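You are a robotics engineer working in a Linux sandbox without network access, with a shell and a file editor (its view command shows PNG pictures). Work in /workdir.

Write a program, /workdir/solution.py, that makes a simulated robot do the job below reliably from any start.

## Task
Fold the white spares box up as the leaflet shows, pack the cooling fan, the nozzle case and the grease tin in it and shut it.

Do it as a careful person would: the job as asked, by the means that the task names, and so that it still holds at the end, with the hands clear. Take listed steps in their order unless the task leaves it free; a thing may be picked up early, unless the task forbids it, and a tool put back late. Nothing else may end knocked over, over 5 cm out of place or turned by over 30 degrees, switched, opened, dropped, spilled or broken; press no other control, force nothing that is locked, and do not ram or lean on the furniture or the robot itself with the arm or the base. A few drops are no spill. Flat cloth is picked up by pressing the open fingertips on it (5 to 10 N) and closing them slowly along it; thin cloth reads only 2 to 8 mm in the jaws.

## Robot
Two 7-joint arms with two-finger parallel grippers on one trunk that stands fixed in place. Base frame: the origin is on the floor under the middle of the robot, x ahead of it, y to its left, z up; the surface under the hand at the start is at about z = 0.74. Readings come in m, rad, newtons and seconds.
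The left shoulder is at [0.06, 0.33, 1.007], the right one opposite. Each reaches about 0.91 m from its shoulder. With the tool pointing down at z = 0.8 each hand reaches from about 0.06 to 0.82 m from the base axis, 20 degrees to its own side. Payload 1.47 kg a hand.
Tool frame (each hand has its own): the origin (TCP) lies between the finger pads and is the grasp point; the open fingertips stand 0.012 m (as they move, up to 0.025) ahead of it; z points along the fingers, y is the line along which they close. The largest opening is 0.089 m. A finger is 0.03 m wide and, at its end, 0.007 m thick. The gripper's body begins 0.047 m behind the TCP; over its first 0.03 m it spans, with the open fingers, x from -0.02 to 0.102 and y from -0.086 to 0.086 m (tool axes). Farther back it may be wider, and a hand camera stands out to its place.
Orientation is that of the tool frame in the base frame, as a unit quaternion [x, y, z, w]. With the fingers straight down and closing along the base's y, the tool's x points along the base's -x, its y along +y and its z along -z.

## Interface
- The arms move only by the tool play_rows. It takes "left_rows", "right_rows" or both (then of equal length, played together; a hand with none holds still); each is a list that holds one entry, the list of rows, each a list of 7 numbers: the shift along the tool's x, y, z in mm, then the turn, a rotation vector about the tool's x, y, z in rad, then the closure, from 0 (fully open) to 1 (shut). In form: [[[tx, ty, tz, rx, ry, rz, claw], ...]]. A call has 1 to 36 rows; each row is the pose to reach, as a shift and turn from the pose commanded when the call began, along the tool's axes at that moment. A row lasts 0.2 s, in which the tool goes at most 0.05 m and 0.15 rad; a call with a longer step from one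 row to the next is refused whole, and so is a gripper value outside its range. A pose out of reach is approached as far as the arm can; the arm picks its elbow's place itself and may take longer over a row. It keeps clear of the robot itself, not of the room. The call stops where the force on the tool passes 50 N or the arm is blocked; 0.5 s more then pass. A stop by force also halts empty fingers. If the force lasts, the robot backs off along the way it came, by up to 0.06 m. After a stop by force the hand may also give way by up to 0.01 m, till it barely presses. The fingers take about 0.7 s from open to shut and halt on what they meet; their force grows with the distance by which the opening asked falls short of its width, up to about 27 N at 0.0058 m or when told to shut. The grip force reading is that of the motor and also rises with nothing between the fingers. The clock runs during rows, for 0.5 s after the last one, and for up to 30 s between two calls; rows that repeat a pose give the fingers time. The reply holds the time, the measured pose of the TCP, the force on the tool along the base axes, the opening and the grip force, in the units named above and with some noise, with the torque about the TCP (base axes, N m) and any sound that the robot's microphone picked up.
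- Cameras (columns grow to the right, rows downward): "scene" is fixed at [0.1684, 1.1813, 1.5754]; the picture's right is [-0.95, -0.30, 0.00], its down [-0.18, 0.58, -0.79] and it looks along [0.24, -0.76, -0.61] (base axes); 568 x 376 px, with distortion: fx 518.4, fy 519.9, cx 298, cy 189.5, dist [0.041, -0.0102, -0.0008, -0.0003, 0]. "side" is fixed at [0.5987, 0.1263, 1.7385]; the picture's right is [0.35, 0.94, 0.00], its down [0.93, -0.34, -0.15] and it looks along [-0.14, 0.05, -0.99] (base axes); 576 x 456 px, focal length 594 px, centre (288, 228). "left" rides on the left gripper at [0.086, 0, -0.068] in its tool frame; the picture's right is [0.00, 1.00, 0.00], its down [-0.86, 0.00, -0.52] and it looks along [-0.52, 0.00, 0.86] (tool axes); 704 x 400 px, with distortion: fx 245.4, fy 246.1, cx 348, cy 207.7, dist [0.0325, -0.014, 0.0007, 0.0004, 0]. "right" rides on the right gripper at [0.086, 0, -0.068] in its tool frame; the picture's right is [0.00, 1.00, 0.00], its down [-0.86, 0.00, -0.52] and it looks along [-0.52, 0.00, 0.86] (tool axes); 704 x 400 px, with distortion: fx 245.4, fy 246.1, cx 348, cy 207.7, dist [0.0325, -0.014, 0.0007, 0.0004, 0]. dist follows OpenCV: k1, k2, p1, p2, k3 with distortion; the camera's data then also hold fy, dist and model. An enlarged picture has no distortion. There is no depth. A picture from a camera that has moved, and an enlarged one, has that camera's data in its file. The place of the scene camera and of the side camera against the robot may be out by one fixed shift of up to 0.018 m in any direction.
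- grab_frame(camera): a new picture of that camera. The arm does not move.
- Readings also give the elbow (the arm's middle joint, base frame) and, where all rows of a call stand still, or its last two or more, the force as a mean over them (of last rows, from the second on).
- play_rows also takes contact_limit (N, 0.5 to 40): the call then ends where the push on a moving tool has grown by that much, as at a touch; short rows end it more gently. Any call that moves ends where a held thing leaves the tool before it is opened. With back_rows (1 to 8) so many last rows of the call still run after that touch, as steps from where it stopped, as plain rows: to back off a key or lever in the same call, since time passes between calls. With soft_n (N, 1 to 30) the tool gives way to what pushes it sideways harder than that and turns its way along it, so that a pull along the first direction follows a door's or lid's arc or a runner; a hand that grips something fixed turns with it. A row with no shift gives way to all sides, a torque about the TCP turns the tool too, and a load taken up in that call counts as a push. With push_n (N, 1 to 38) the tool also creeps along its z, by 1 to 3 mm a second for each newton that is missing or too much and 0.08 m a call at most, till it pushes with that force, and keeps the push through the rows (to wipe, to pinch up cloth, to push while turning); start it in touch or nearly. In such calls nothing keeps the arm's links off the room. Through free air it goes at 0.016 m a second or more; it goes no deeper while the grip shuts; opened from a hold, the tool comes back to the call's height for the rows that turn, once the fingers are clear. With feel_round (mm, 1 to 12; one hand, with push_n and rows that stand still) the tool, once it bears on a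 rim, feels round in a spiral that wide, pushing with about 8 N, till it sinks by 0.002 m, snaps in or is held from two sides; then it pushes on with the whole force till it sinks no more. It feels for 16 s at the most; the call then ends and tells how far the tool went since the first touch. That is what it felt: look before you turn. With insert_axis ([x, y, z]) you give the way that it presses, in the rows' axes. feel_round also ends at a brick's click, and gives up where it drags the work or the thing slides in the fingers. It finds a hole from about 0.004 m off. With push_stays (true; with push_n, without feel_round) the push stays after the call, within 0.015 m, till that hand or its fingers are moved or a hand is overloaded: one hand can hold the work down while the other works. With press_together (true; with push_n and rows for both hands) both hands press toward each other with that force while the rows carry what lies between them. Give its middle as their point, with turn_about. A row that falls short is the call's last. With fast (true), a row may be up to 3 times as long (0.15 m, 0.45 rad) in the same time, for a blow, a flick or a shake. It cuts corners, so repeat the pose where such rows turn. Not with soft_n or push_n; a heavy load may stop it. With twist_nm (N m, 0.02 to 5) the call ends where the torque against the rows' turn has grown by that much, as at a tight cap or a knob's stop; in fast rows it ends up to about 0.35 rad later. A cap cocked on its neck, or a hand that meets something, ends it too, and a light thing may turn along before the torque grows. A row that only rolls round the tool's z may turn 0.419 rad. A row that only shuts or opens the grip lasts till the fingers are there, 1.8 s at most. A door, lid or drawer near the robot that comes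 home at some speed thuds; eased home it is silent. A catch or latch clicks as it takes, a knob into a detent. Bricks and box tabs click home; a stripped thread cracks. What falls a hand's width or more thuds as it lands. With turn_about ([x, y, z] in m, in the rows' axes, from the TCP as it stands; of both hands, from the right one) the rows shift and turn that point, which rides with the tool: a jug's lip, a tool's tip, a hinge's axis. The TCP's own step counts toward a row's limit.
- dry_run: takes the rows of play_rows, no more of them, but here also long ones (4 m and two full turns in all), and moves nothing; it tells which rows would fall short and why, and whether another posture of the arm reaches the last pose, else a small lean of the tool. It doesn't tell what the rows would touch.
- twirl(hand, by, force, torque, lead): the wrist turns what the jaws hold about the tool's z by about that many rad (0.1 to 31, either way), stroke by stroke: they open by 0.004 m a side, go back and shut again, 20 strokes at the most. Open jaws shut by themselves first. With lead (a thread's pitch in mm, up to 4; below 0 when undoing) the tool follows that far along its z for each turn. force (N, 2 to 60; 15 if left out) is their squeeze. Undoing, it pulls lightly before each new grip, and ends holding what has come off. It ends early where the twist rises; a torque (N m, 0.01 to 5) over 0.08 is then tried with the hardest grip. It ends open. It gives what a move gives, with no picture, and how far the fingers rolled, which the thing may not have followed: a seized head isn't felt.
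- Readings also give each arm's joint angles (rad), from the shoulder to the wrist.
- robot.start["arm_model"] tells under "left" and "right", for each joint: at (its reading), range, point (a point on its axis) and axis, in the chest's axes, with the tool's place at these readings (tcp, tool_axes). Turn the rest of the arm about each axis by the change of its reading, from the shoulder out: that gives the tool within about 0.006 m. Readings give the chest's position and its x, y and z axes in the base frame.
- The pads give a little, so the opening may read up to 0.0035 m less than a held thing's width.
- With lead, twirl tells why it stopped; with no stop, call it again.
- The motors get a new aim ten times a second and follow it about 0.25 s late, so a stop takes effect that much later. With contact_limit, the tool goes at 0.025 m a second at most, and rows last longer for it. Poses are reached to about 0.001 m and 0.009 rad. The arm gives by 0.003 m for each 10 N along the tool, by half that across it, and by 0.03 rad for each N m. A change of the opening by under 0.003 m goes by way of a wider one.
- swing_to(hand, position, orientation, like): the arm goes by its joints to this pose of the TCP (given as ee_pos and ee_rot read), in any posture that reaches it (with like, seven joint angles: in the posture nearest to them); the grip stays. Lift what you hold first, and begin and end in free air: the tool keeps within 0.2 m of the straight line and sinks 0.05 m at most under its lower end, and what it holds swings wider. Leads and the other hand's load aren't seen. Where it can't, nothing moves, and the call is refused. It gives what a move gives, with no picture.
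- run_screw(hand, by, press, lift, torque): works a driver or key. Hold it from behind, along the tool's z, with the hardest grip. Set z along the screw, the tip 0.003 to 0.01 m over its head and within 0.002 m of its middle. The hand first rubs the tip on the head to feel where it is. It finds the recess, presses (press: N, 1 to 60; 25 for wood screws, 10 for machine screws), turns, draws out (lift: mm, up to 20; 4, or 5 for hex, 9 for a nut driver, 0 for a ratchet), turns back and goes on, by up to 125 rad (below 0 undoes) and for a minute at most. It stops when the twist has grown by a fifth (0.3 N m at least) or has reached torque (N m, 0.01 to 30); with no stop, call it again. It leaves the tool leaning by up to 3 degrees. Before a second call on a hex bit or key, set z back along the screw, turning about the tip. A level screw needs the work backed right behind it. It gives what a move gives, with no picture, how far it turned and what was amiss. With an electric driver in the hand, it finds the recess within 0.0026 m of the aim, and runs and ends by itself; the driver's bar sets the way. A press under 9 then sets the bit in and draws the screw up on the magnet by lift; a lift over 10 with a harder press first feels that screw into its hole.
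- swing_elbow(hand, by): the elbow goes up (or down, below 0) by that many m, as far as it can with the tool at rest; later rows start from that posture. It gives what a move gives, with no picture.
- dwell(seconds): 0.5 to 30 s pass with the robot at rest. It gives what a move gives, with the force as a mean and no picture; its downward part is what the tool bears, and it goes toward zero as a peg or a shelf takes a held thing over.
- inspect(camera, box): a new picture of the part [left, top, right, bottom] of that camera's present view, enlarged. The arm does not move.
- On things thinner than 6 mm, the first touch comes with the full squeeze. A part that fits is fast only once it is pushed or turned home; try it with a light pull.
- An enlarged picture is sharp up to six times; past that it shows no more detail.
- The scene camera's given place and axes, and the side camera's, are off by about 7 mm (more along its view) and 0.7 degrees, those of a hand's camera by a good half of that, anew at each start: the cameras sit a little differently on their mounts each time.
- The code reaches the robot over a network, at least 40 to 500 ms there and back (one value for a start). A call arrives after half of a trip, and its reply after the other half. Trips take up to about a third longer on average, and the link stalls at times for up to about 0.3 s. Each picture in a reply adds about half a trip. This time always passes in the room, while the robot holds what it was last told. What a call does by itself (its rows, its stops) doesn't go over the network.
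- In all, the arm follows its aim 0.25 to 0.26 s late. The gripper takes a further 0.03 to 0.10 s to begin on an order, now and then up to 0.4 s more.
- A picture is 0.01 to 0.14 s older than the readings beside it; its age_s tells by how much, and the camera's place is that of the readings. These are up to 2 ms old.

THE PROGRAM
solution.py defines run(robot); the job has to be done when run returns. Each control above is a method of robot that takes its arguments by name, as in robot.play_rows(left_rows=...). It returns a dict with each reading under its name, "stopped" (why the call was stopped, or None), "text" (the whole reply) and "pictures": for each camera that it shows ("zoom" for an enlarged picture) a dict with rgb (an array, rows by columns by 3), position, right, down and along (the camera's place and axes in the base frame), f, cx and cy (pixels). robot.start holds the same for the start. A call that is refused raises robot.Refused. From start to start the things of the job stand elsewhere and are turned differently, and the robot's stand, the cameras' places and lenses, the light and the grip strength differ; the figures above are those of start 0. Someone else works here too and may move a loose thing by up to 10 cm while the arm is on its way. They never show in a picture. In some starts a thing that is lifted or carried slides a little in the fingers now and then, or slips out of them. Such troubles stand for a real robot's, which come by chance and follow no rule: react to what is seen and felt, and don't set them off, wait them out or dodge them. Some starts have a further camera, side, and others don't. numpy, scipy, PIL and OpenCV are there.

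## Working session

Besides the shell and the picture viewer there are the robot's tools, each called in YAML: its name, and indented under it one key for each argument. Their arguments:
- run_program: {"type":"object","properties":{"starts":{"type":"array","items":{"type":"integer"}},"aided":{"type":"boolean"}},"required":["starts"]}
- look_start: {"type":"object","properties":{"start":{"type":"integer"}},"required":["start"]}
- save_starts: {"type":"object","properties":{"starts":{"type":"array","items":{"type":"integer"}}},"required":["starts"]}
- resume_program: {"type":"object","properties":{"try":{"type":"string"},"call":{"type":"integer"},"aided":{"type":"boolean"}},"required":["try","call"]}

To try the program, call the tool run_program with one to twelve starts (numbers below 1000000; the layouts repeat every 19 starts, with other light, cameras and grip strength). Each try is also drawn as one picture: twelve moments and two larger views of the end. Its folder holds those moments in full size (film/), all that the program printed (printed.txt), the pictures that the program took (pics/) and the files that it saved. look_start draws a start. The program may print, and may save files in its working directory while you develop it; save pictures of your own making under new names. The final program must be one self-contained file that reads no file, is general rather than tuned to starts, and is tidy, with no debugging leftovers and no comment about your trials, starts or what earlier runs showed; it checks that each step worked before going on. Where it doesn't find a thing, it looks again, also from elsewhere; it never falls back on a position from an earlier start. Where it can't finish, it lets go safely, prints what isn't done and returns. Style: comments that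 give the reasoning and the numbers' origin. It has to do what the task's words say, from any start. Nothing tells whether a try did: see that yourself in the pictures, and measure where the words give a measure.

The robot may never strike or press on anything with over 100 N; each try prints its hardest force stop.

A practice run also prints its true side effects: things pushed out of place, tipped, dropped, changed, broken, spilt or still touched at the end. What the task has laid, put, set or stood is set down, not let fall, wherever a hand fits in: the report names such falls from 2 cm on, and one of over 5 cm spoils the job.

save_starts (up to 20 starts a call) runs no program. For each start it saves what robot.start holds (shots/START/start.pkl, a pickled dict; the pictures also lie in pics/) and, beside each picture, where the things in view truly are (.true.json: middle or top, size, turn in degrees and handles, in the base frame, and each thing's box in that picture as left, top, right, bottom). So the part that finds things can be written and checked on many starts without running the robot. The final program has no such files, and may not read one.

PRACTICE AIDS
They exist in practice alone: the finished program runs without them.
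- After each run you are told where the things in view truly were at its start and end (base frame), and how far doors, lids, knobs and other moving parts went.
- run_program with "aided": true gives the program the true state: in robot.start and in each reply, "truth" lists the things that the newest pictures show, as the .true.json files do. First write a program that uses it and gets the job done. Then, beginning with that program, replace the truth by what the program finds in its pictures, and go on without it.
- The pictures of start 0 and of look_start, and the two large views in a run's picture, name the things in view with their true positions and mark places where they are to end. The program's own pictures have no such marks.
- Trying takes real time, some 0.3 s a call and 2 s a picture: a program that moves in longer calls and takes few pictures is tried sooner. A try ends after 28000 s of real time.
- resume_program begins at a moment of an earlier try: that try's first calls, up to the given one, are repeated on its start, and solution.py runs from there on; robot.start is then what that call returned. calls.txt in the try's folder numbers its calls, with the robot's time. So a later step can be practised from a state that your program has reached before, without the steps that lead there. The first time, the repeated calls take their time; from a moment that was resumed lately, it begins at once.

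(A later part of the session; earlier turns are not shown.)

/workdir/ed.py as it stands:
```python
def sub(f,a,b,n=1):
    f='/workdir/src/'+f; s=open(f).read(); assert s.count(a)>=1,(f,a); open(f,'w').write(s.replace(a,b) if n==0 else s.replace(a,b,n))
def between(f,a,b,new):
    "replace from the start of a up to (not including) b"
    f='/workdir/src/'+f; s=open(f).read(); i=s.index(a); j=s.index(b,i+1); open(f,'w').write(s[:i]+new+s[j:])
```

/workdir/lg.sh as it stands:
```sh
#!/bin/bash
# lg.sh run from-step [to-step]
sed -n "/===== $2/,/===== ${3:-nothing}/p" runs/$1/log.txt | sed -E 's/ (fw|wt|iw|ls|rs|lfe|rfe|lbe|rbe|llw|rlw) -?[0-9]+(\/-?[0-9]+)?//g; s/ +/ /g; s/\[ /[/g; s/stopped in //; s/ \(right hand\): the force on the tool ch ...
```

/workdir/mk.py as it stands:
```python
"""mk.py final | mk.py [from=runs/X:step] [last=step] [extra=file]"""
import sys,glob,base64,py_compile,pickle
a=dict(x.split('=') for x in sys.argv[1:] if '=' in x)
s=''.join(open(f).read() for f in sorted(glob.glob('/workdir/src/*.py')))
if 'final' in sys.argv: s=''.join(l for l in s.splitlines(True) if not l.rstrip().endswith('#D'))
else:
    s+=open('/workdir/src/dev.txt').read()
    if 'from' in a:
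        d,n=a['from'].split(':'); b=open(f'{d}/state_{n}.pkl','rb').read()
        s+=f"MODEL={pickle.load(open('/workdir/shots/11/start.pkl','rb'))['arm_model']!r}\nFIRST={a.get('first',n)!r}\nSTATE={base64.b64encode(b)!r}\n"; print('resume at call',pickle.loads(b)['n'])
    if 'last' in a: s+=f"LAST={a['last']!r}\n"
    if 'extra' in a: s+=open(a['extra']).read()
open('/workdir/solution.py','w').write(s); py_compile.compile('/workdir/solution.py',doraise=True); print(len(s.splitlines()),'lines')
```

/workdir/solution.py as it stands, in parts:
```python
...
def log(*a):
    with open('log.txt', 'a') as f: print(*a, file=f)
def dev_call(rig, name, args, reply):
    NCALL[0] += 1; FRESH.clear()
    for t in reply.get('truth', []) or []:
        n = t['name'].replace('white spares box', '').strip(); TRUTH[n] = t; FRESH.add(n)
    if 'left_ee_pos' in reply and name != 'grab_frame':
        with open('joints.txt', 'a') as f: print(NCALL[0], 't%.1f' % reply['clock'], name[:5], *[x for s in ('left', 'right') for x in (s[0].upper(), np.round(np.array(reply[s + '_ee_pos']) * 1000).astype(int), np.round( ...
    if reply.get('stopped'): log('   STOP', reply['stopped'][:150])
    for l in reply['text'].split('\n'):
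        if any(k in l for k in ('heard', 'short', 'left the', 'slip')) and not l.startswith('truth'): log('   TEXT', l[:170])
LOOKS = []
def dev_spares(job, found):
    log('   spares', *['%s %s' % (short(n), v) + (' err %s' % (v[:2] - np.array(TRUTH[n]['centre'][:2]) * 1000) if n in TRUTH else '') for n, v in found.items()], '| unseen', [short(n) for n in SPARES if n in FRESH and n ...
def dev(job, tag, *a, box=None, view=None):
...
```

```bash
cd /workdir && python - <<'E'
from ed import *
sub('dev.txt',"np.round(np.array(reply[s + '_elbow']) * 1000).astype(int))], file=f)","np.round(np.array(reply[s + '_elbow']) * 1000).astype(int))], 'F', *[tuple(int(round(v)) for v in reply[s + '_ft_force']) for s in ('left', 'right')], file=f)")
sub('dev.txt',"    if reply.get('stopped'): log('   STOP', reply['stopped'][:150])","    if reply.get('stopped'): log('   STOP', reply['stopped'][:150])\n    if 'passed its limit' in (reply.get('stopped') or ''): open('stops.txt', 'a').write('\\n'.join(l for l in reply['text'].split('\\n') if not l.startswith('truth')) + '\\n\\n')")
E
python mk.py from=runs/054_start15:raise_back last=raise_back; ./lg.sh 054_start7 pack end | cut -c1-100 | grep -v spares; grep -o "bw [0-9/]*" runs/054_start7/log.txt | tr '\n' ' '; for s in 8 9 10 12 14 17; do echo; grep -o "bw [0-9/]*" runs/054_start$s/log.txt | tr '\n' ' '; done
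```

```text
resume at call 257
1663 lines
===== pack call 253 t 788.2 [2.1 0.7 -2.8 2.2 0.2 1.6 -0.7] [0.6 0.4 0.4 2.2 1.1 0. 0.1]
256 t796 look right -120 0 178/203 [391.2 95.5 -14.8] err [1.2 -1.5 0.2] bw 40 lf 70/69
263 t813 gripped grease tin 44.5 [-0.3 0.7 0.1] bw=42
264 t818 over grease tin 44.5 [0.6 0. -1. ] ls=90 l=0
 STOP row 10 touch
266 t822 set down 7.9 44.5 [-0.3 0.2 1.1] 
271 t836 look right -120 0 110/115 [391.1 95.4 -14.9] err [1.1 -1.6 0.1] bw 40 lf 70/69
278 t854 gripped cooling fan 50.1 [-0.8 0.5 -0.5] 
279 t858 over cooling fan 50.1 [0.3 0. 0.3] 
 STOP row 9 touch
281 t862 set down 9.61 50.1 [-0.7 0.2 -0.2] 
286 t876 look right -120 0 116/150 [391.3 95.3 -14.9] err [1.3 -1.7 0.1] bw 39 lf 70/69
293 t891 gripped nozzle case 45.9 [-0.3 -0.7 0.3] 
294 t898 over nozzle case 45.9 [-0.8 -1. -0.9] 
 STOP row 10 touch
296 t902 set down 8.25 45.9 [0. 0.4 0.4] 
301 t916 look right -120 0 110/115 [391.2 95.4 -14.9] err [1.2 -1.6 0.1] bw 39 lf 70/69
===== shut call 301 t 916.4 [2.1 0.7 -2.8 2.2 0.2 1.6 -0.7] [2.5 0.6 -1.9 2.1 0.6 1.3 2.2]
303 t919 look right -120 0 149/210 [391.1 95.5 -14.9] err [1.1 -1.5 0.1] bw 24 lf 71/69
 STOP row 4 (left hand): the force on the tool passed its limit at 50 N (the readings are from after
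317 t958 look right -110 0 99/165 [391.5 96.2 -14.9] err [0.5 -1.8 0.1] bw 76 l 58 lf 71/69
317 t958 look right -110 120 99/165 [391.5 96.2 -14.9] err [0.5 -1.8 0.1] bw 76 l 58 lf 71/69
323 t975 shut left [0.3 2.6 0.3] bw=91 l=14
324 t977 shut left [-0.1 1.3 -0.6] l=48
325 t979 shut left [-0.1 0.2 1.1] l=64
326 t982 shut right [0.6 -1.4 0.4] lf=73
327 t984 shut right [-0.6 -2.7 -0.1] bw=87 l=69 lf=111
328 t986 shut right [-2.2 -2.9 5. ] lf=98 rbe=97
329 t987 shut left [-0.4 -0.3 5.7] lbe=89 l=82 lf=111 rbe=89
331 t992 level [0.3 4.1 50.8] [0.7 0.8 1.5] l=93 lf=87
338 t1043 look right -110 0 272/292 [391. 95.3 -15.3] err [0. -1.7 -0.3] bw 89 l 91/93 lf 89/86
===== end call 338 t 1042.8 [-0.4 -0.6 -0.1 2.2 -0. 1.5 -0.5] [2.4 0.6 -1.9 2. 0.6 1.4 2.1]
bw 14/15 bw 14/15 bw 43/43 bw 40 bw 40 bw 39 bw 39 bw 24 bw 76 bw 76 bw 89 
bw 14/16 bw 14/16 bw 43/43 bw 42/42 bw 42/42 bw 41/42 bw 41/42 bw 39/42 bw 39/42 bw 51/42 bw 89 
bw 14/15 bw 14/15 bw 43/43 bw 42 bw 42 bw 40 bw 39 bw 39 bw 37 bw 90 
bw 14/15 bw 13/15 bw 43/43 bw 43 bw 43 bw 39 bw 38 bw 38/42 bw 38/42 bw 37 bw 37 bw 38 bw 91 
bw 13/15 bw 14/15 bw 13/15 bw 13/15 bw 43/43 bw 27/43 bw 40 bw 40 bw 40 bw 40 bw 39 bw 91 
bw 13/15 bw 13/15 bw 43/43 bw 43/43 bw 41 bw 41 bw 41 bw 41 bw 63 bw 90 
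bw 14/15 bw 14/15 bw 43/43 bw 41/42 bw 41/42 bw 41/42 bw 41/42 bw 40/42 bw 40/42 bw 42/42 bw 90 
```

resume_program:
  try: "054_start15"
  call: 257
  aided: true

```text
start 15: the program ran to its end; ended at 911 s after 33 calls; force stops 0; side effects: none; picture: runs/055_start15/film.png
truly, at the start (base frame, m): white spares box middle [0.355, 0.133, 0.741], turned -4.0 degrees; cooling fan middle [0.305, -0.161, 0.75], turned 17.0 degrees; white spares box inside top [0.355, 0.135, 0.743], turned -4.0 degrees; nozzle case middle [0.504, -0.104, 0.75], turned -141.0 degrees; grease tin middle [0.587, 0.031, 0.75], turned -161.0 degrees; leaflet middle [0.671, 0.297, 0.873], turned -82.0 degrees; white spares box right back ear middle [0.479, 0.23, 0.741], turned to 0.0 degrees (shut 90.0, open 0.0); white spares box right lid wing middle [0.477, 0.335, 0.741], turned to 0.0 degrees (shut 90.0, open 0.0); white spares box right side middle [0.471, 0.124, 0.741], turned to 0.0 degrees (shut 90.0, open 0.0); white spares box back wall middle [0.363, 0.239, 0.741], turned to -0.0 degrees (shut 90.0, open 0.0); white spares box lid middle [0.371, 0.34, 0.741], turned to 0.0 degrees (shut 90.0, open 0.0); white spares box inner wall middle [0.343, -0.028, 0.741], turned to 0.0 degrees (shut 90.0, open 0.0); white spares box wall top middle [0.345, -0.001, 0.741], turned to -0.0 degrees (shut 90.0, open 0.0); white spares box right front ear middle [0.463, 0.017, 0.741], turned to -0.0 degrees (shut 90.0, open 0.0); white spares box lid flap middle [0.378, 0.436, 0.741], turned to 0.0 degrees (shut 90.0, open 0.0); white spares box front wall middle [0.347, 0.027, 0.741], turned to -0.0 degrees (shut 90.0, open 0.0)
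truly, at the end (base frame, m): white spares box middle [0.357, -0.025, 0.741], turned -13.0 degrees; cooling fan middle [0.305, -0.161, 0.75], turned 17.0 degrees; white spares box inside top [0.357, -0.023, 0.743], turned -13.0 degrees; nozzle case middle [0.504, -0.104, 0.75], turned -141.0 degrees; grease tin middle [0.587, 0.031, 0.75], turned -161.0 degrees; white spares box lid flap middle [0.408, 0.195, 0.895], turned to 66.2 degrees (shut 90.0, open 0.0); white spares box left lid wing middle [0.312, 0.155, 0.841], turned to 97.5 degrees (shut 90.0, open 0.0); white spares box lid middle [0.397, 0.146, 0.825], turned to -0.2 degrees (shut 90.0, open 0.0)
truly, parts that move: white spares box right back ear turns from 90 (shut) to 0 (open) degrees: 0 at the start, -27.9 to 161 on the way, 95.4 at the end; white spares box right lid wing turns from 90 (shut) to 0 (open) degrees: 0 at the start, 0 to 162.9 on the way, 97.6 at the end; white spares box right side turns from 90 (shut) to 0 (open) degrees: 0 at the start, 0 to 146.5 on the way, 89.2 at the end; white spares box back wall turns from 90 (shut) to 0 (open) degrees: -0 at the start, -1.8 to 90.7 on the way, 41.9 at the end; white spares box lid turns from 90 (shut) to 0 (open) degrees: 0 at the start, -0.3 to 13.8 on the way, -0.2 at the end; white spares box inner wall turns from 90 (shut) to 0 (open) degrees: 0 at the start, 0 to 109.5 on the way, 89.4 at the end; white spares box wall top turns from 90 (shut) to 0 (open) degrees: -0 at the start, -0 to 98.6 on the way, 89.8 at the end; white spares box right front ear turns from 90 (shut) to 0 (open) degrees: -0 at the start, -27.9 to 166.4 on the way, 89.6 at the end
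The box is folded, packed and shut.
```

```bash
cd /workdir && cut -c1-230 runs/055_start15/joints.txt | sed 's/\[[^]]*\] \[[^]]*\] R/R/' | head -24; cat runs/055_start15/log.txt | cut -c1-150; sed -n 265,280p runs/054_start15/calls.txt; ls runs/054_start15/film runs/054_start15/pics | tail -22
```

```text
258 t801.2 play_ L [423 241 971] R [367  -1 927] [ 46 -13  -2 147  38  25  26] [  48 -343 1307] F (0, 0, 0) (-1, 0, 0)
259 t802.5 play_ L [423 241 970] R [368  -4 872] [ 50  -5  -4 148  53  18  11] [  80 -315 1302] F (0, 0, 1) (0, 0, 0)
261 t807.2 play_ L [423 241 971] R [364 -12 772] [ 50  12  -3 142  95  15 -31] [ 134 -244 1283] F (0, 0, 0) (0, 0, 0)
262 t809.0 play_ L [423 241 971] R [364 -12 765] [ 50  14  -3 142  98  15 -35] [ 138 -238 1279] F (0, 0, 0) (-1, -2, 10)
263 t811.0 play_ L [423 241 971] R [364 -12 764] [ 50  14  -3 142 100  16 -36] [ 141 -240 1280] F (1, 0, -1) (-7, -5, 26)
264 t812.8 play_ L [423 241 971] R [364 -12 764] [ 50  14  -3 142 103  16 -39] [ 141 -240 1280] F (0, 0, 0) (0, -2, 26)
265 t814.2 play_ L [420 240 971] R [364 -12 764] [ 50  14  -3 142 103  16 -39] [ 141 -240 1280] F (-1, 0, 0) (1, -2, 26)
267 t820.9 play_ L [429 277 830] R [364 -12 764] [ 50  14  -3 142 103  16 -39] [ 141 -240 1280] F (0, 0, 0) (2, 0, 25)
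268 t822.5 play_ L [426 267 777] R [364 -12 764] [ 50  14  -3 142 103  16 -39] [ 141 -240 1280] F (0, 0, 0) (2, 0, 24)
269 t824.4 play_ L [426 262 781] R [364 -12 764] [ 50  14  -3 141 103  16 -39] [ 141 -240 1280] F (-3, -10, 4) (2, 0, 24)
270 t829.8 play_ L [402 158 939] R [365 -10 764] [ 50  14  -3 141 103  16 -40] [ 140 -237 1278] F (-3, -1, -4) (2, 1, 25)
271 t832.0 play_ L [419 229 873] R [365 -10 764] [ 50  14  -3 141 103  16 -40] [ 140 -237 1278] F (-1, -7, -4) (1, 1, 24)
272 t834.4 play_ L [419 229 873] R [365 -10 764] [ 50  14  -3 141 103  16 -40] [ 140 -237 1278] F (1, 0, -1) (2, 1, 25)
273 t836.0 play_ L [419 222 931] R [365 -10 764] [ 50  14  -3 141 103  16 -40] [ 140 -237 1278] F (0, 0, 0) (1, 1, 24)
274 t839.9 play_ L [418 227 971] R [365 -10 764] [ 50  14  -3 141 103  16 -40] [ 140 -237 1278] F (0, 0, 0) (2, 0, 24)
276 t847.0 play_ L [435 306 930] R [364 -10 764] [ 50  14  -3 141 103  16 -40] [ 140 -237 1278] F (0, 0, 0) (2, 1, 24)
277 t851.0 swing L [438 307 930] R [364 -10 764] [ 50  14  -3 141 103  16 -39] [ 140 -237 1278] F (-1, 0, 0) (2, 1, 24)
278 t853.9 play_ L [424 252 785] R [364 -11 764] [ 50  14  -3 141 103  16 -39] [ 138 -239 1281] F (1, 13, 4) (0, 0, 26)
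279 t858.4 play_ L [376  42 938] R [364 -11 764] [ 50  14  -3 142 103  16 -39] [ 138 -239 1281] F (0, 2, 0) (1, -1, 24)
280 t879.2 dwell L [375  42 938] R [364 -11 764] [ 50  14  -3 142 103  16 -39] [ 138 -239 1281] F (-1, 1, 0) (1, -1, 25)
281 t883.6 play_ L [436 303 883] R [364 -11 764] [ 50  14  -3 142 103  16 -39] [ 138 -239 1281] F (-1, 0, 0) (1, -1, 25)
282 t888.1 play_ L [394 124 997] R [364 -11 764] [ 50  14  -3 142 103  16 -39] [ 138 -239 1281] F (0, 0, 0) (-1, -1, 25)
283 t892.4 swing L [ 395  123 1001] R [364 -11 764] [ 50  14  -3 142 102  16 -39] [ 138 -239 1281] F (0, 0, -1) (1, 0, 24)
285 t898.7 play_ L [ 321  473 1090] R [364 -11 764] [ 50  14  -3 142 102  16 -39] [ 138 -239 1281] F (-1, 0, 0) (0, -1, 24)
===== raise_back call 257 t 798.6 [ 2.1  0.8 -2.1  2.3  0.6  1.3  1. ] [0.7 0.5 0.3 2.2 1.  0.1 0.2]
260 t802 look right None 0 198/332 [360.7 -23.7 -12.7] err [0.7 0.3 0.3] fw 90/89 wt 90/90 iw 90/89 lf 74/68 ls 90/91 llw 98 lfe 90/90 lbe 100/99 rs 9
260 t802 look right None 120 198/332 [360.7 -23.7 -12.7] err [0.7 0.3 0.3] fw 90/89 wt 90/90 iw 90/89 lf 74/68 ls 90/91 llw 98 lfe 90/90 lbe 100/99 rs
266 t814 look left 270 0 108/205 [362.7 -17.8 -12.8] err [1.7 6.2 0.2] fw 90/89 wt 90/90 iw 90/89 lf 74 ls 90/91 llw 98 lfe 90/90 lbe 100/99 rs 90/89 
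266 t814 look left 270 120 109/204 [362.7 -17.8 -12.8] err [1.7 6.2 0.2] fw 90/89 wt 90/90 iw 90/89 lf 74 ls 90/91 llw 98 lfe 90/90 lbe 100/99 rs 90/8
266 t814 hold [ 0.4 -5.7  0.1] [ 0.8 -1.5 26.2] fw=89 iw=89 lbe=99 lfe=90 ls=91 rbe=95 rfe=90 rs=89 wt=90
269 t824 pinch 3.1 [ -0.4 -10.4   4.3] lf=76
270 t830 lifted 2.7 [-2.4 -1.5 -4.4] bw=46 l=10 lf=60
275 t840 look left 250 0 145/284 [361.6 -22.4 -12.9] err [ 0.6 -0.4  0.1] fw 90/89 wt 90/90 iw 90/89 bw 14/15 lf 70/68 ls 90/91 llw 97 lfe 90/90 lbe 1
275 t840 look left 250 120 148/286 [361.6 -22.4 -12.9] err [ 0.6 -0.4  0.1] fw 90/89 wt 90/90 iw 90/89 bw 14/15 lf 70/68 ls 90/91 llw 97 lfe 90/90 lbe
279 t858 upright [-0.6  1.5  0.1] bw=91 l=14 lf=66
284 t892 look left 150 0 284/352 [360.9 -23.8 -12.9] err [ 0.9 -0.8  0.1] fw 90/89 wt 90/90 iw 90/89 bw 43/43 lf 67/66 ls 90/91 llw 97 lfe 90/90 lbe 9
===== end call 286 t 900.4 [ 2.1  0.7 -2.8  2.2  0.2  1.6 -0.8] [ 0.9  0.1 -0.   2.5  1.6  0.2 -0.4]
265 822.1 s play_rows
266 822.5 s grab_frame
267 825.7 s play_rows
268 826.1 s grab_frame
269 829.3 s play_rows
270 829.7 s grab_frame
271 835.8 s play_rows
272 837.6 s play_rows
273 839.0 s play_rows
274 841.3 s play_rows
275 845.5 s play_rows
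276 847.4 s play_rows
277 851.4 s play_rows
278 852.4 s play_rows
279 856.1 s play_rows
231_right.json
231_right.png
242_right.json
242_right.png
247_right.json
247_right.png
255_left.json
255_left.png
270_left.json
270_left.png
284_left.json
284_left.png
296_left.json
296_left.png
301_right.json
301_right.png
307_left.json
307_left.png
309_left.json
309_left.png
311_left.json
311_left.png
```

```bash
cd /workdir && cat src/c_see.py; cat src/b_box.py; cat ov.py
```

```text
# ---------------------------------------------------------------------------------------------
# Seeing. Card and table are about equally bright, but log(blue / red), here "blueness", is 0.43
# higher on the card in any light or shadow. The card's cut edges are brown like the table.
# ---------------------------------------------------------------------------------------------
WHITE = 0.43
DARK = -1.6  # log brightness against the lit table below which a pixel is a finger, not a shadow


class Eye:
    """A hand's camera: how it sits on its mount (turn in degrees, shift) and how it sees the table."""

    def __init__(self):
        self.mount = np.zeros(6)
        self.table = None


class View:
    def __init__(self, picture, eye, fingers=()):
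        self.eye = eye
        self.lens = np.array([[picture['f'], 0, picture['cx'] - 0.5],
                              [0, picture.get('fy', picture['f']), picture['cy'] - 0.5], [0, 0, 1]])
        rgb = cv2.undistort(np.float32(picture['rgb']), self.lens, vec(*picture.get('dist', [0] * 5)))
        red, green, blue = np.log(cv2.GaussianBlur(rgb, (0, 0), 0.7) + 2).transpose(2, 0, 1)
        self.nominal = shift(*vec(*picture['position']) * 1000)
        self.nominal[:3, :3] = np.array([picture[axis] for axis in ('right', 'down', 'along')]).T
        colours = np.dstack([blue - red, green - red, red])
        bright = colours[red > np.percentile(red, 95) - 0.5]
        if eye.table is None:  # the bright pixels fall into two groups; the less blue one is the table
            split = bright[:, 0].mean()
            for _ in range(8):
                split = (np.median(bright[bright[:, 0] < split, 0]) + np.median(bright[bright[:, 0] >= split, 0])) / 2
            eye.table = np.median(bright[bright[:, 0] < split], 0)[:2]
        self.colours = np.float32(colours - [*eye.table, np.median(bright[:, 2])])  # all 0 on the lit table
        hidden = np.zeros(red.shape, np.uint8)
        for corners in fingers:
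            cv2.fillConvexPoly(hidden, cv2.convexHull(np.int32(self.project(corners))), 1)
        self.colours[cv2.dilate(hidden, np.ones((5, 5))) > 0] = np.nan

    @property
    def pose(self):
        mount = shift(*self.eye.mount[3:])
        mount[:3, :3] = Rotation.from_rotvec(self.eye.mount[:3], degrees=True).as_matrix()
        return self.nominal @ mount

    def project(self, points):
        seen = apply(inv(self.pose), points) @ self.lens.T
        return seen[..., :2] / np.maximum(seen[..., 2:], 1e-3)

    def rays(self, pixels):
        return np.c_[pixels, np.ones(len(pixels))] @ (self.pose[:3, :3] @ inv(self.lens)).T

    def at(self, pixels, channel):
        """Blueness (0), greenness (1) or log brightness (2) at those pixels; nan where unseen."""
        return map_coordinates(self.colours[..., channel], (pixels[..., 1], pixels[..., 0]), order=1, cval=np.nan)

    def whiteness(self, points):
        """1 on card, 0 on the table; nan where unseen, or too dark to tell, as on the fingers."""
        pixels = self.project(points)
        return np.where(self.at(pixels, 2) > -1.1, np.clip(self.at(pixels, 0) / WHITE, 0, 1), np.nan)


def grid(middle, half, step, z):
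    """Points on a level square; rows run along y, columns along x."""
    line = np.arange(-half, half + 0.1, step)
    x, y = np.meshgrid(middle[0] + line, middle[1] + line)
    return np.dstack([x, y, np.full_like(x, z)])


def mean_of(layers, unknown):
    layers = np.array(layers)
    count = np.isfinite(layers).sum(0)
    return np.where(count > 0, np.nansum(layers, 0) / np.maximum(count, 1), unknown)


def search(box, views, span, turns):
    """Puts the box where its outline matches best, within `span` of its place and those turns."""
    step, half = 4.0, 360
    points = grid(box.place, half, step, TABLE + CARD)
    origin = views[0].pose[:3, 3]
    shape = np.float32(box.cast(origin, points.reshape(-1, 3) - origin) >= 0).reshape(points.shape[:2])
    outline = shape - cv2.GaussianBlur(shape, (0, 0), 3)
    points = grid(box.place, half + span, step, TABLE + CARD)
    white = np.float32(mean_of([view.whiteness(points) for view in views], 0.5))
    found = []
    for angle in turns:
        turned = cv2.warpAffine(outline, cv2.getRotationMatrix2D((half / step,) * 2, -float(angle), 1), outline.shape)
        _, score, _, (i, j) = cv2.minMaxLoc(cv2.matchTemplate(white, turned, cv2.TM_CCORR))
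        found.append((score, i * step - span, j * step - span, angle))
    box.place += max(found)[1:]


def outline_in(box, view, names):
    """The points on the outline of those panels where that view should show white against brown:
    for each its panel, its place on the blank, its pixel and the normal from white to brown. The
    white is the panel's own face or, at the far border of a cut edge, a panel behind it."""
    poses, found = box.poses(), []
    for number, name in enumerate(PANELS):
        if name in names:
            marks = PANELS[name].marks
            near = (marks[:, 2] > 0) == (apply(inv(poses[name]), view.pose[:3, 3])[2] > CARD / 2)
            along = np.cross(marks[:, 3:], (0, 0, 1))
            pixel, ahead, beyond = (view.project(apply(poses[name], marks[:, :3] + d)) for d in (0, along, marks[:, 3:]))
            normal = (ahead - pixel)[:, ::-1] * (1, -1)
            normal *= (np.sign(np.sum(normal * (beyond - pixel), 1)) * (2 * near - 1))[:, None]
            normal /= np.linalg.norm(normal, axis=1, keepdims=True) + 1e-9
            found.append(np.c_[np.full(len(marks), number), near, marks[:, :3], pixel, normal][near | (box.angle[name] > 20)])
    found = np.vstack(found)
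    found = found[view.at(found[:, 5:7], 2) > DARK]
    panel, near, pixel, normal = found[:, 0].astype(int), found[:, 1] > 0, found[:, 5:7], found[:, 7:]
    white, brown = (box.cast(view.pose[:3, 3], view.rays(pixel + d * normal)) for d in (-1.5, 1.2 + 0.6 * near[:, None]))
    keep = (white >= 0) & ((white == panel) == near) & (brown < 0)
    return panel[keep], found[keep, 2:5], pixel[keep], normal[keep]


def edge_offsets(view, pixels, normals, reach):
    """How far along each normal the blueness drops most steeply; nan where it doesn't drop."""
    line = np.arange(-reach - 3, reach + 3.1, 0.5)
    probes = pixels[:, None] + line[:, None] * normals[:, None]
    lit = view.at(probes, 2) > DARK
    drop = -gaussian_filter1d(np.where(lit, view.at(probes, 0), np.nan), 1.2, order=1, truncate=3)
    a, b, c, line = drop[:, :-2], drop[:, 1:-1], drop[:, 2:], line[1:-1]
    # A step of a third of WHITE, blurred over a pixel or two, still drops by 0.02 in half a pixel.
    peaks = np.where((b > 0.02) & (b >= a) & (b > c) & (abs(line) <= reach), b / (1 + (line / reach) ** 2), 0)
    best = np.arange(len(peaks)), peaks.argmax(1)
    return np.where(peaks[best] > 0, (line + 0.25 * (a - c) / (a - 2 * b + c - 1e-9))[best], np.nan)


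def fit(box, views, slack, eyes=()):
    """Moves the box, the panels in `slack` (name: likely error of its angle) and the mounts of those
    `eyes` till the outline lies on the edges in the views. Returns, for each view, how many outline
    points then lie within a pixel of an edge, and how many were in sight."""
    count = 3 + len(slack)
    start = np.r_[box.place, [box.angle[name] for name in slack], np.zeros(6 * len(eyes))]
    spread = np.r_[10, 10, 4, list(slack.values()), [0.5, 0.5, 0.5, 4, 4, 4] * len(eyes)]

    def misses(values):
        box.place = values[:3].copy()
        box.angle.update(zip(slack, values[3:]))
        for eye, mount in zip(eyes, values[count:].reshape(-1, 6)):
            eye.mount = mount.copy()
        poses = np.array(list(box.poses().values()))
        return [np.sum((view.project(np.einsum('nij,nj->ni', poses[panel, :3], marks)) - edge) * normal, 1)
                for view, (panel, marks, edge, normal, _) in zip(views, matches)]

    def costs(values, scale):
        """Far misses count less (Cauchy). Neighbouring points err together, so each counts a third."""
        miss = np.concatenate(misses(values))
        return np.r_[np.sign(miss) * scale * np.sqrt(np.log1p((miss / scale) ** 2)), 3 * (values - start) / spread]

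    values = np.concatenate([start[:count], *(eye.mount for eye in eyes)])
    for reach in (9, 6, 3, 2):
        matches = []
        for view in views:
            panel, marks, pixels, normals = outline_in(box, view, PANELS)
            offset = edge_offsets(view, pixels, normals, reach)
            ok = np.isfinite(offset)
            matches.append((panel[ok], np.c_[marks, np.ones(len(ok))][ok],
                            (pixels + offset[:, None] * normals)[ok], normals[ok], len(ok)))
        values = least_squares(costs, values, x_scale=spread, xtol=1e-4, ftol=1e-4, args=(reach / 4,)).x
    return [(int(np.sum(abs(miss) < 1)), match[-1]) for miss, match in zip(misses(values), matches)]


def sweep(box, view, name, angles):
    """Sets that panel to the angle at which the view shows most of its outline, and its children's."""
    family = [name]
    for other, panel in PANELS.items():
        if panel.parent in family:
            family.append(other)
    scores = []
    for box.angle[name] in angles:
        offset = edge_offsets(view, *outline_in(box, view, family)[2:], 2.5)
        scores.append(np.sum(np.where(np.isfinite(offset), 1 - (offset / 3) ** 2, -0.3)))
    box.angle[name] = float(angles[int(np.argmax(scores))])


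# ---------------------------------------------------------------------------------------------
# The box. Its frame lies on the table under the middle of its floor: y runs from the front wall
# to the lid, x to the right as seen from the front. Sizes are measured from enlarged pictures.
# ---------------------------------------------------------------------------------------------
TABLE = 740.0
CARD = 3.0
SIDES = {-1: 'left', 1: 'right'}
ENDS = {-1: 'front', 1: 'back'}


class Panel:
    """A convex piece of the flat blank. It leaves its parent at `hinge`, in the direction `out`."""

    def __init__(self, parent, hinge, out, corners):
        self.parent = parent
        self.frame = shift(*hinge) @ turn('z', out + 180)  # y along the crease, x toward the parent
        self.unframe = inv(shift(z=CARD / 2) @ self.frame)
        self.corners = cv2.convexHull(np.array(corners, np.float32))[:, 0].astype(float)
        self.width = -apply(inv(self.frame), np.c_[self.corners, 0 * self.corners[:, 0]])[:, 0].min()
        planes, marks = [(0, 0, 1, -CARD), (0, 0, -1, 0)], []
        for a, b in zip(self.corners, np.roll(self.corners, -1, 0)):
            length = np.linalg.norm(b - a)
            along = (b - a) / length
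            normal = vec(along[1], -along[0])
            planes.append((*normal, 0, -normal @ a))
            marks += [(*a + s * along, z, *normal, 0) for s in np.arange(2.5, length - 2, 4) for z in (0, CARD)]
        self.planes = np.array(planes, float)  # the two white faces, then the cut edges
        self.marks = np.array(marks)           # points round both faces, with their outward normals

    def bend(self, angle):
        return shift(z=CARD / 2) @ self.frame @ turn('y', angle) @ self.unframe


def make_panels():
    def across(*half):
        return [(s * x, y) for x, y in half for s in SIDES]

    panels = {
        'floor': Panel(None, (0, 0), 0, across((91.5, -81.5), (91.5, 81.5))),
        'front wall': Panel('floor', (0, -81.5), -90, across((93.5, -81.5), (93.5, -131))),
        'wall top': Panel('front wall', (0, -131), -90, across((93.5, -129.5), (93.5, -139))),  # with both bends
        'inner wall': Panel('wall top', (0, -137.5), -90, across((89.2, -137.5), (86.5, -185))),
        'back wall': Panel('floor', (0, 81.5), 90, across((91.7, 81.5), (91.7, 131))),
        'lid': Panel('back wall', (0, 131), 90, across((88.2, 131), (88.2, 284))),
        'lid flap': Panel('lid', (0, 284), 90, across((83, 284), (71.5, 325.5)))}
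    for s, side in SIDES.items():
        def mirrored(*corners):
            return [(s * x, y) for x, y in corners]

        panels[f'{side} side'] = Panel('floor', (s * 91.5, 0), 90 - 90 * s, mirrored(
            (91.5, -78.5), (141, -78.5), (141, 78.5), (91.5, 78.5)))
        panels[f'{side} lid wing'] = Panel('lid', (s * 88.2, 207), 90 - 90 * s, mirrored(
            (88.2, 135.5), (104.5, 145.5), (119.5, 163), (128.7, 182), (128.7, 262), (88.2, 277.5)))
        panels[f'{side} tab'] = Panel('inner wall', (s * 51, -185), -90, mirrored(
            (34, -185), (68, -185), (66, -188), (36, -188)))
        for e, end in ENDS.items():
            far = e * 137 - 1.5
            panels[f'{side} {end} ear'] = Panel(f'{side} side', (s * 116, e * 78.5), 90 * e, mirrored(
                (94.5, e * 78.5), (139.2, e * 78.5), (139.2, far - e * 20), (129.2, far), (94.5, far)))
    return panels


PANELS = make_panels()


class Box:
    """Where the box stands (x, y, yaw) and how far each panel is folded up from its parent."""

    def __init__(self, place, angle=None):
        self.place = vec(*place)
        self.angle = dict(angle or dict.fromkeys(PANELS, 0.0))

    @property
    def pose(self):
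        return shift(*self.place[:2], TABLE) @ turn('z', self.place[2])

    def poses(self):
        """For each panel, what takes its points from the flat blank to the base frame."""
        poses = {None: self.pose}
        for name, panel in PANELS.items():
            angle = self.angle[name]
            poses[name] = poses[panel.parent] @ panel.bend(angle) if angle else poses[panel.parent]
        del poses[None]
        return poses

    def cast(self, origin, rays):
        """For each ray, the number of the panel whose white face it meets first, else -1. An outer
        face that stands over the table is lit by it and looks brown as well."""
        nearest, white = np.full(len(rays), np.inf), np.full(len(rays), -1)
        for number, (name, pose) in enumerate(self.poses().items()):
            planes = PANELS[name].planes @ inv(pose)
            rate = rays @ planes[:, :3].T + 1e-12
            cross = -(planes[:, :3] @ origin + planes[:, 3]) / rate
            entry = np.where(rate < 0, cross, -np.inf)
            first = entry.max(1)
            hit = (first > 0) & (first < nearest) & (first < np.where(rate > 0, cross, np.inf).min(1))
            nearest[hit] = first[hit]
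            faces = 2 if pose[2, 2] < -0.6 or 'ear' in name or 'inner' in name else 1
            white[hit] = np.where(entry[hit].argmax(1) < faces, number, -1)
        return white
"""ov.py run call... : overlays of looks"""
import sys,pickle
exec(open('/workdir/lib.py').read())
def looks(d):
    fs=[f for f in sorted(glob.glob(d+'/pics/*.png')) if 'left' in f or 'right' in f]
    pos={f:np.array(json.load(open(f[:-4]+'.json'))['position'])*1000 for f in fs}
    out=[];k=0
    for n,tag,place,angle,p,eye,T in pickle.load(open(d+'/looks.pkl','rb')):
        while np.linalg.norm(pos[fs[k]]-p)>0.11: k+=1
        e=Eye(); e.__dict__=eye; out.append((n,tag,Box(place,angle),fs[k],e,T))
    return out
if __name__=='__main__':
    ims=[];seen=set()
    for n,tag,box,f,e,T in looks(sys.argv[1])[::-1]:
        if str(n) in sys.argv[2:] and n not in seen:
            seen.add(n); v=View(load(f),e); im=overlay(box,v,f,2); px=outline_in(box,v,list(PANELS))[2]; c=np.int32((px.min(0)+px.max(0)))
            x=np.clip(c[0]-320,0,1408-640);y=np.clip(c[1]-280,0,800-560); im=im[y:y+560,x:x+640].copy(); cv2.putText(im,f'{n} {tag}',(5,20),0,0.6,(255,0,0),2); ims.insert(0,im)
    while len(ims)%2 and len(ims)>1: ims.append(0*ims[0])
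    cv2.imwrite('/workdir/v/a.png',np.vstack([np.hstack(ims[i:i+2]) for i in range(0,len(ims),2)]))
```

```bash
cd /workdir && cat > t22.py <<'E'
import sys,re,numpy as np,collections
S=collections.defaultdict(list)
for d in sys.argv[1:]:
    step='';last={}
    for l in open(d+'/log.txt'):
        if l.startswith('====='): step=l.split()[1]
        m=re.match(r'(\d+) t\d+ look (\w+) (\S+) (\d+) (\d+)/(\d+) \[(.*?)\] err \[(.*?)\](.*)',l)
        if m:
            key=(step,m[2],m[3],'lf' if step=='fold_lid' and ' lf ' in m[9] else '')
            e=np.array(m[8].split(),float); rec=(int(m[5]),int(m[5])/max(1,int(m[6])),*e)
            if m[1] not in last or rec[0]>last[m[1]][1][0]: last[m[1]]=(key,rec)
    for k,r in last.values(): S[k].append(r)
np.set_printoptions(precision=2,suppress=True,linewidth=200)
for k,v in S.items():
    v=np.array(v); print('%-45s n%3d good min %3d ratio min %.2f med %.2f  err mean %s max %s'%(k,len(v),v[:,0].min(),v[:,1].min(),np.median(v[:,1]),v[:,2:].mean(0).round(1),np.abs(v[:,2:]).max(0)))
E
python t22.py runs/053_start* runs/054_start*; python ov.py runs/054_start15 256 266 268 270
```

```text
('fold_sides', 'right', '-150', '')           n 44 good min 280 ratio min 0.83 med 0.97  err mean [ 0.3  0.1 -0.1] max [1.8 1.1 0.6]
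('fold_sides', 'right', 'None', '')           n 45 good min 165 ratio min 0.67 med 0.92  err mean [ 0.2  0.4 -0.1] max [1.6 1.4 0.7]
('fold_sides', 'left', '130', '')             n 48 good min 196 ratio min 0.83 med 0.90  err mean [ 0.1 -0.9  0. ] max [1.9 2.7 0.6]
('fold_ears', 'left', '70', '')               n 32 good min 255 ratio min 0.74 med 0.79  err mean [ 0.1 -1.  -0.1] max [1.8 2.8 0.6]
('fold_ears', 'left', 'None', '')             n 16 good min 221 ratio min 0.59 med 0.67  err mean [-0.2 -0.8 -0. ] max [2.4 1.6 0.6]
('fold_ears', 'right', '-110', '')            n 16 good min 223 ratio min 0.62 med 0.71  err mean [ 0.2  0.  -0. ] max [1.4 1.3 0.6]
('fold_ears', 'right', '-70', '')             n 65 good min 264 ratio min 0.72 med 0.82  err mean [ 0.1  0.  -0. ] max [1.1 1.3 0.6]
('lock_front', 'right', '-110', '')           n 34 good min 116 ratio min 0.60 med 0.75  err mean [ 0.2 -1.   0. ] max [1.4 4.7 0.7]
('fold_lid', 'right', '-150', '')             n 22 good min 179 ratio min 0.83 med 0.93  err mean [ 0.4 -1.8  0. ] max [1.4 3.1 0.6]
('fold_lid', 'right', 'None', '')             n 23 good min 156 ratio min 0.62 med 0.74  err mean [ 0.6 -0.3  0.1] max [1.3 1.6 0.7]
('fold_lid', 'left', '270', '')               n 47 good min 140 ratio min 0.59 med 0.67  err mean [ 0.1 -0.6 -0. ] max [1.9 2.3 0.7]
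('fold_lid', 'left', '270', 'lf')             n 15 good min 112 ratio min 0.52 med 0.60  err mean [1.2 5.3 0. ] max [3.9 8.  0.4]
('raise_back', 'right', 'None', '')           n 15 good min 199 ratio min 0.57 med 0.64  err mean [0.9 0.7 0.1] max [2.1 1.8 0.4]
('raise_back', 'left', '270', '')             n 17 good min 107 ratio min 0.48 med 0.61  err mean [ 1.4  4.7 -0. ] max [3.3 8.  0.6]
('raise_back', 'left', '250', '')             n 17 good min 129 ratio min 0.47 med 0.52  err mean [1.  0.9 0.1] max [3.3 2.9 0.8]
('raise_back', 'left', '150', '')             n 14 good min 224 ratio min 0.63 med 0.72  err mean [0.5 0.3 0.2] max [2.3 1.9 0.6]
('pack', 'right', '-120', '')                 n 63 good min  91 ratio min 0.50 med 0.83  err mean [ 0.3 -1.6  0.1] max [2.4 2.7 0.6]
('shut', 'right', '-120', '')                 n 14 good min  85 ratio min 0.70 med 0.80  err mean [ 0.5 -1.5  0.1] max [1.6 2.2 0.4]
('shut', 'right', '-110', '')                 n 15 good min  99 ratio min 0.55 med 0.87  err mean [ 0.  -1.2  0. ] max [1.2 1.9 0.7]
```

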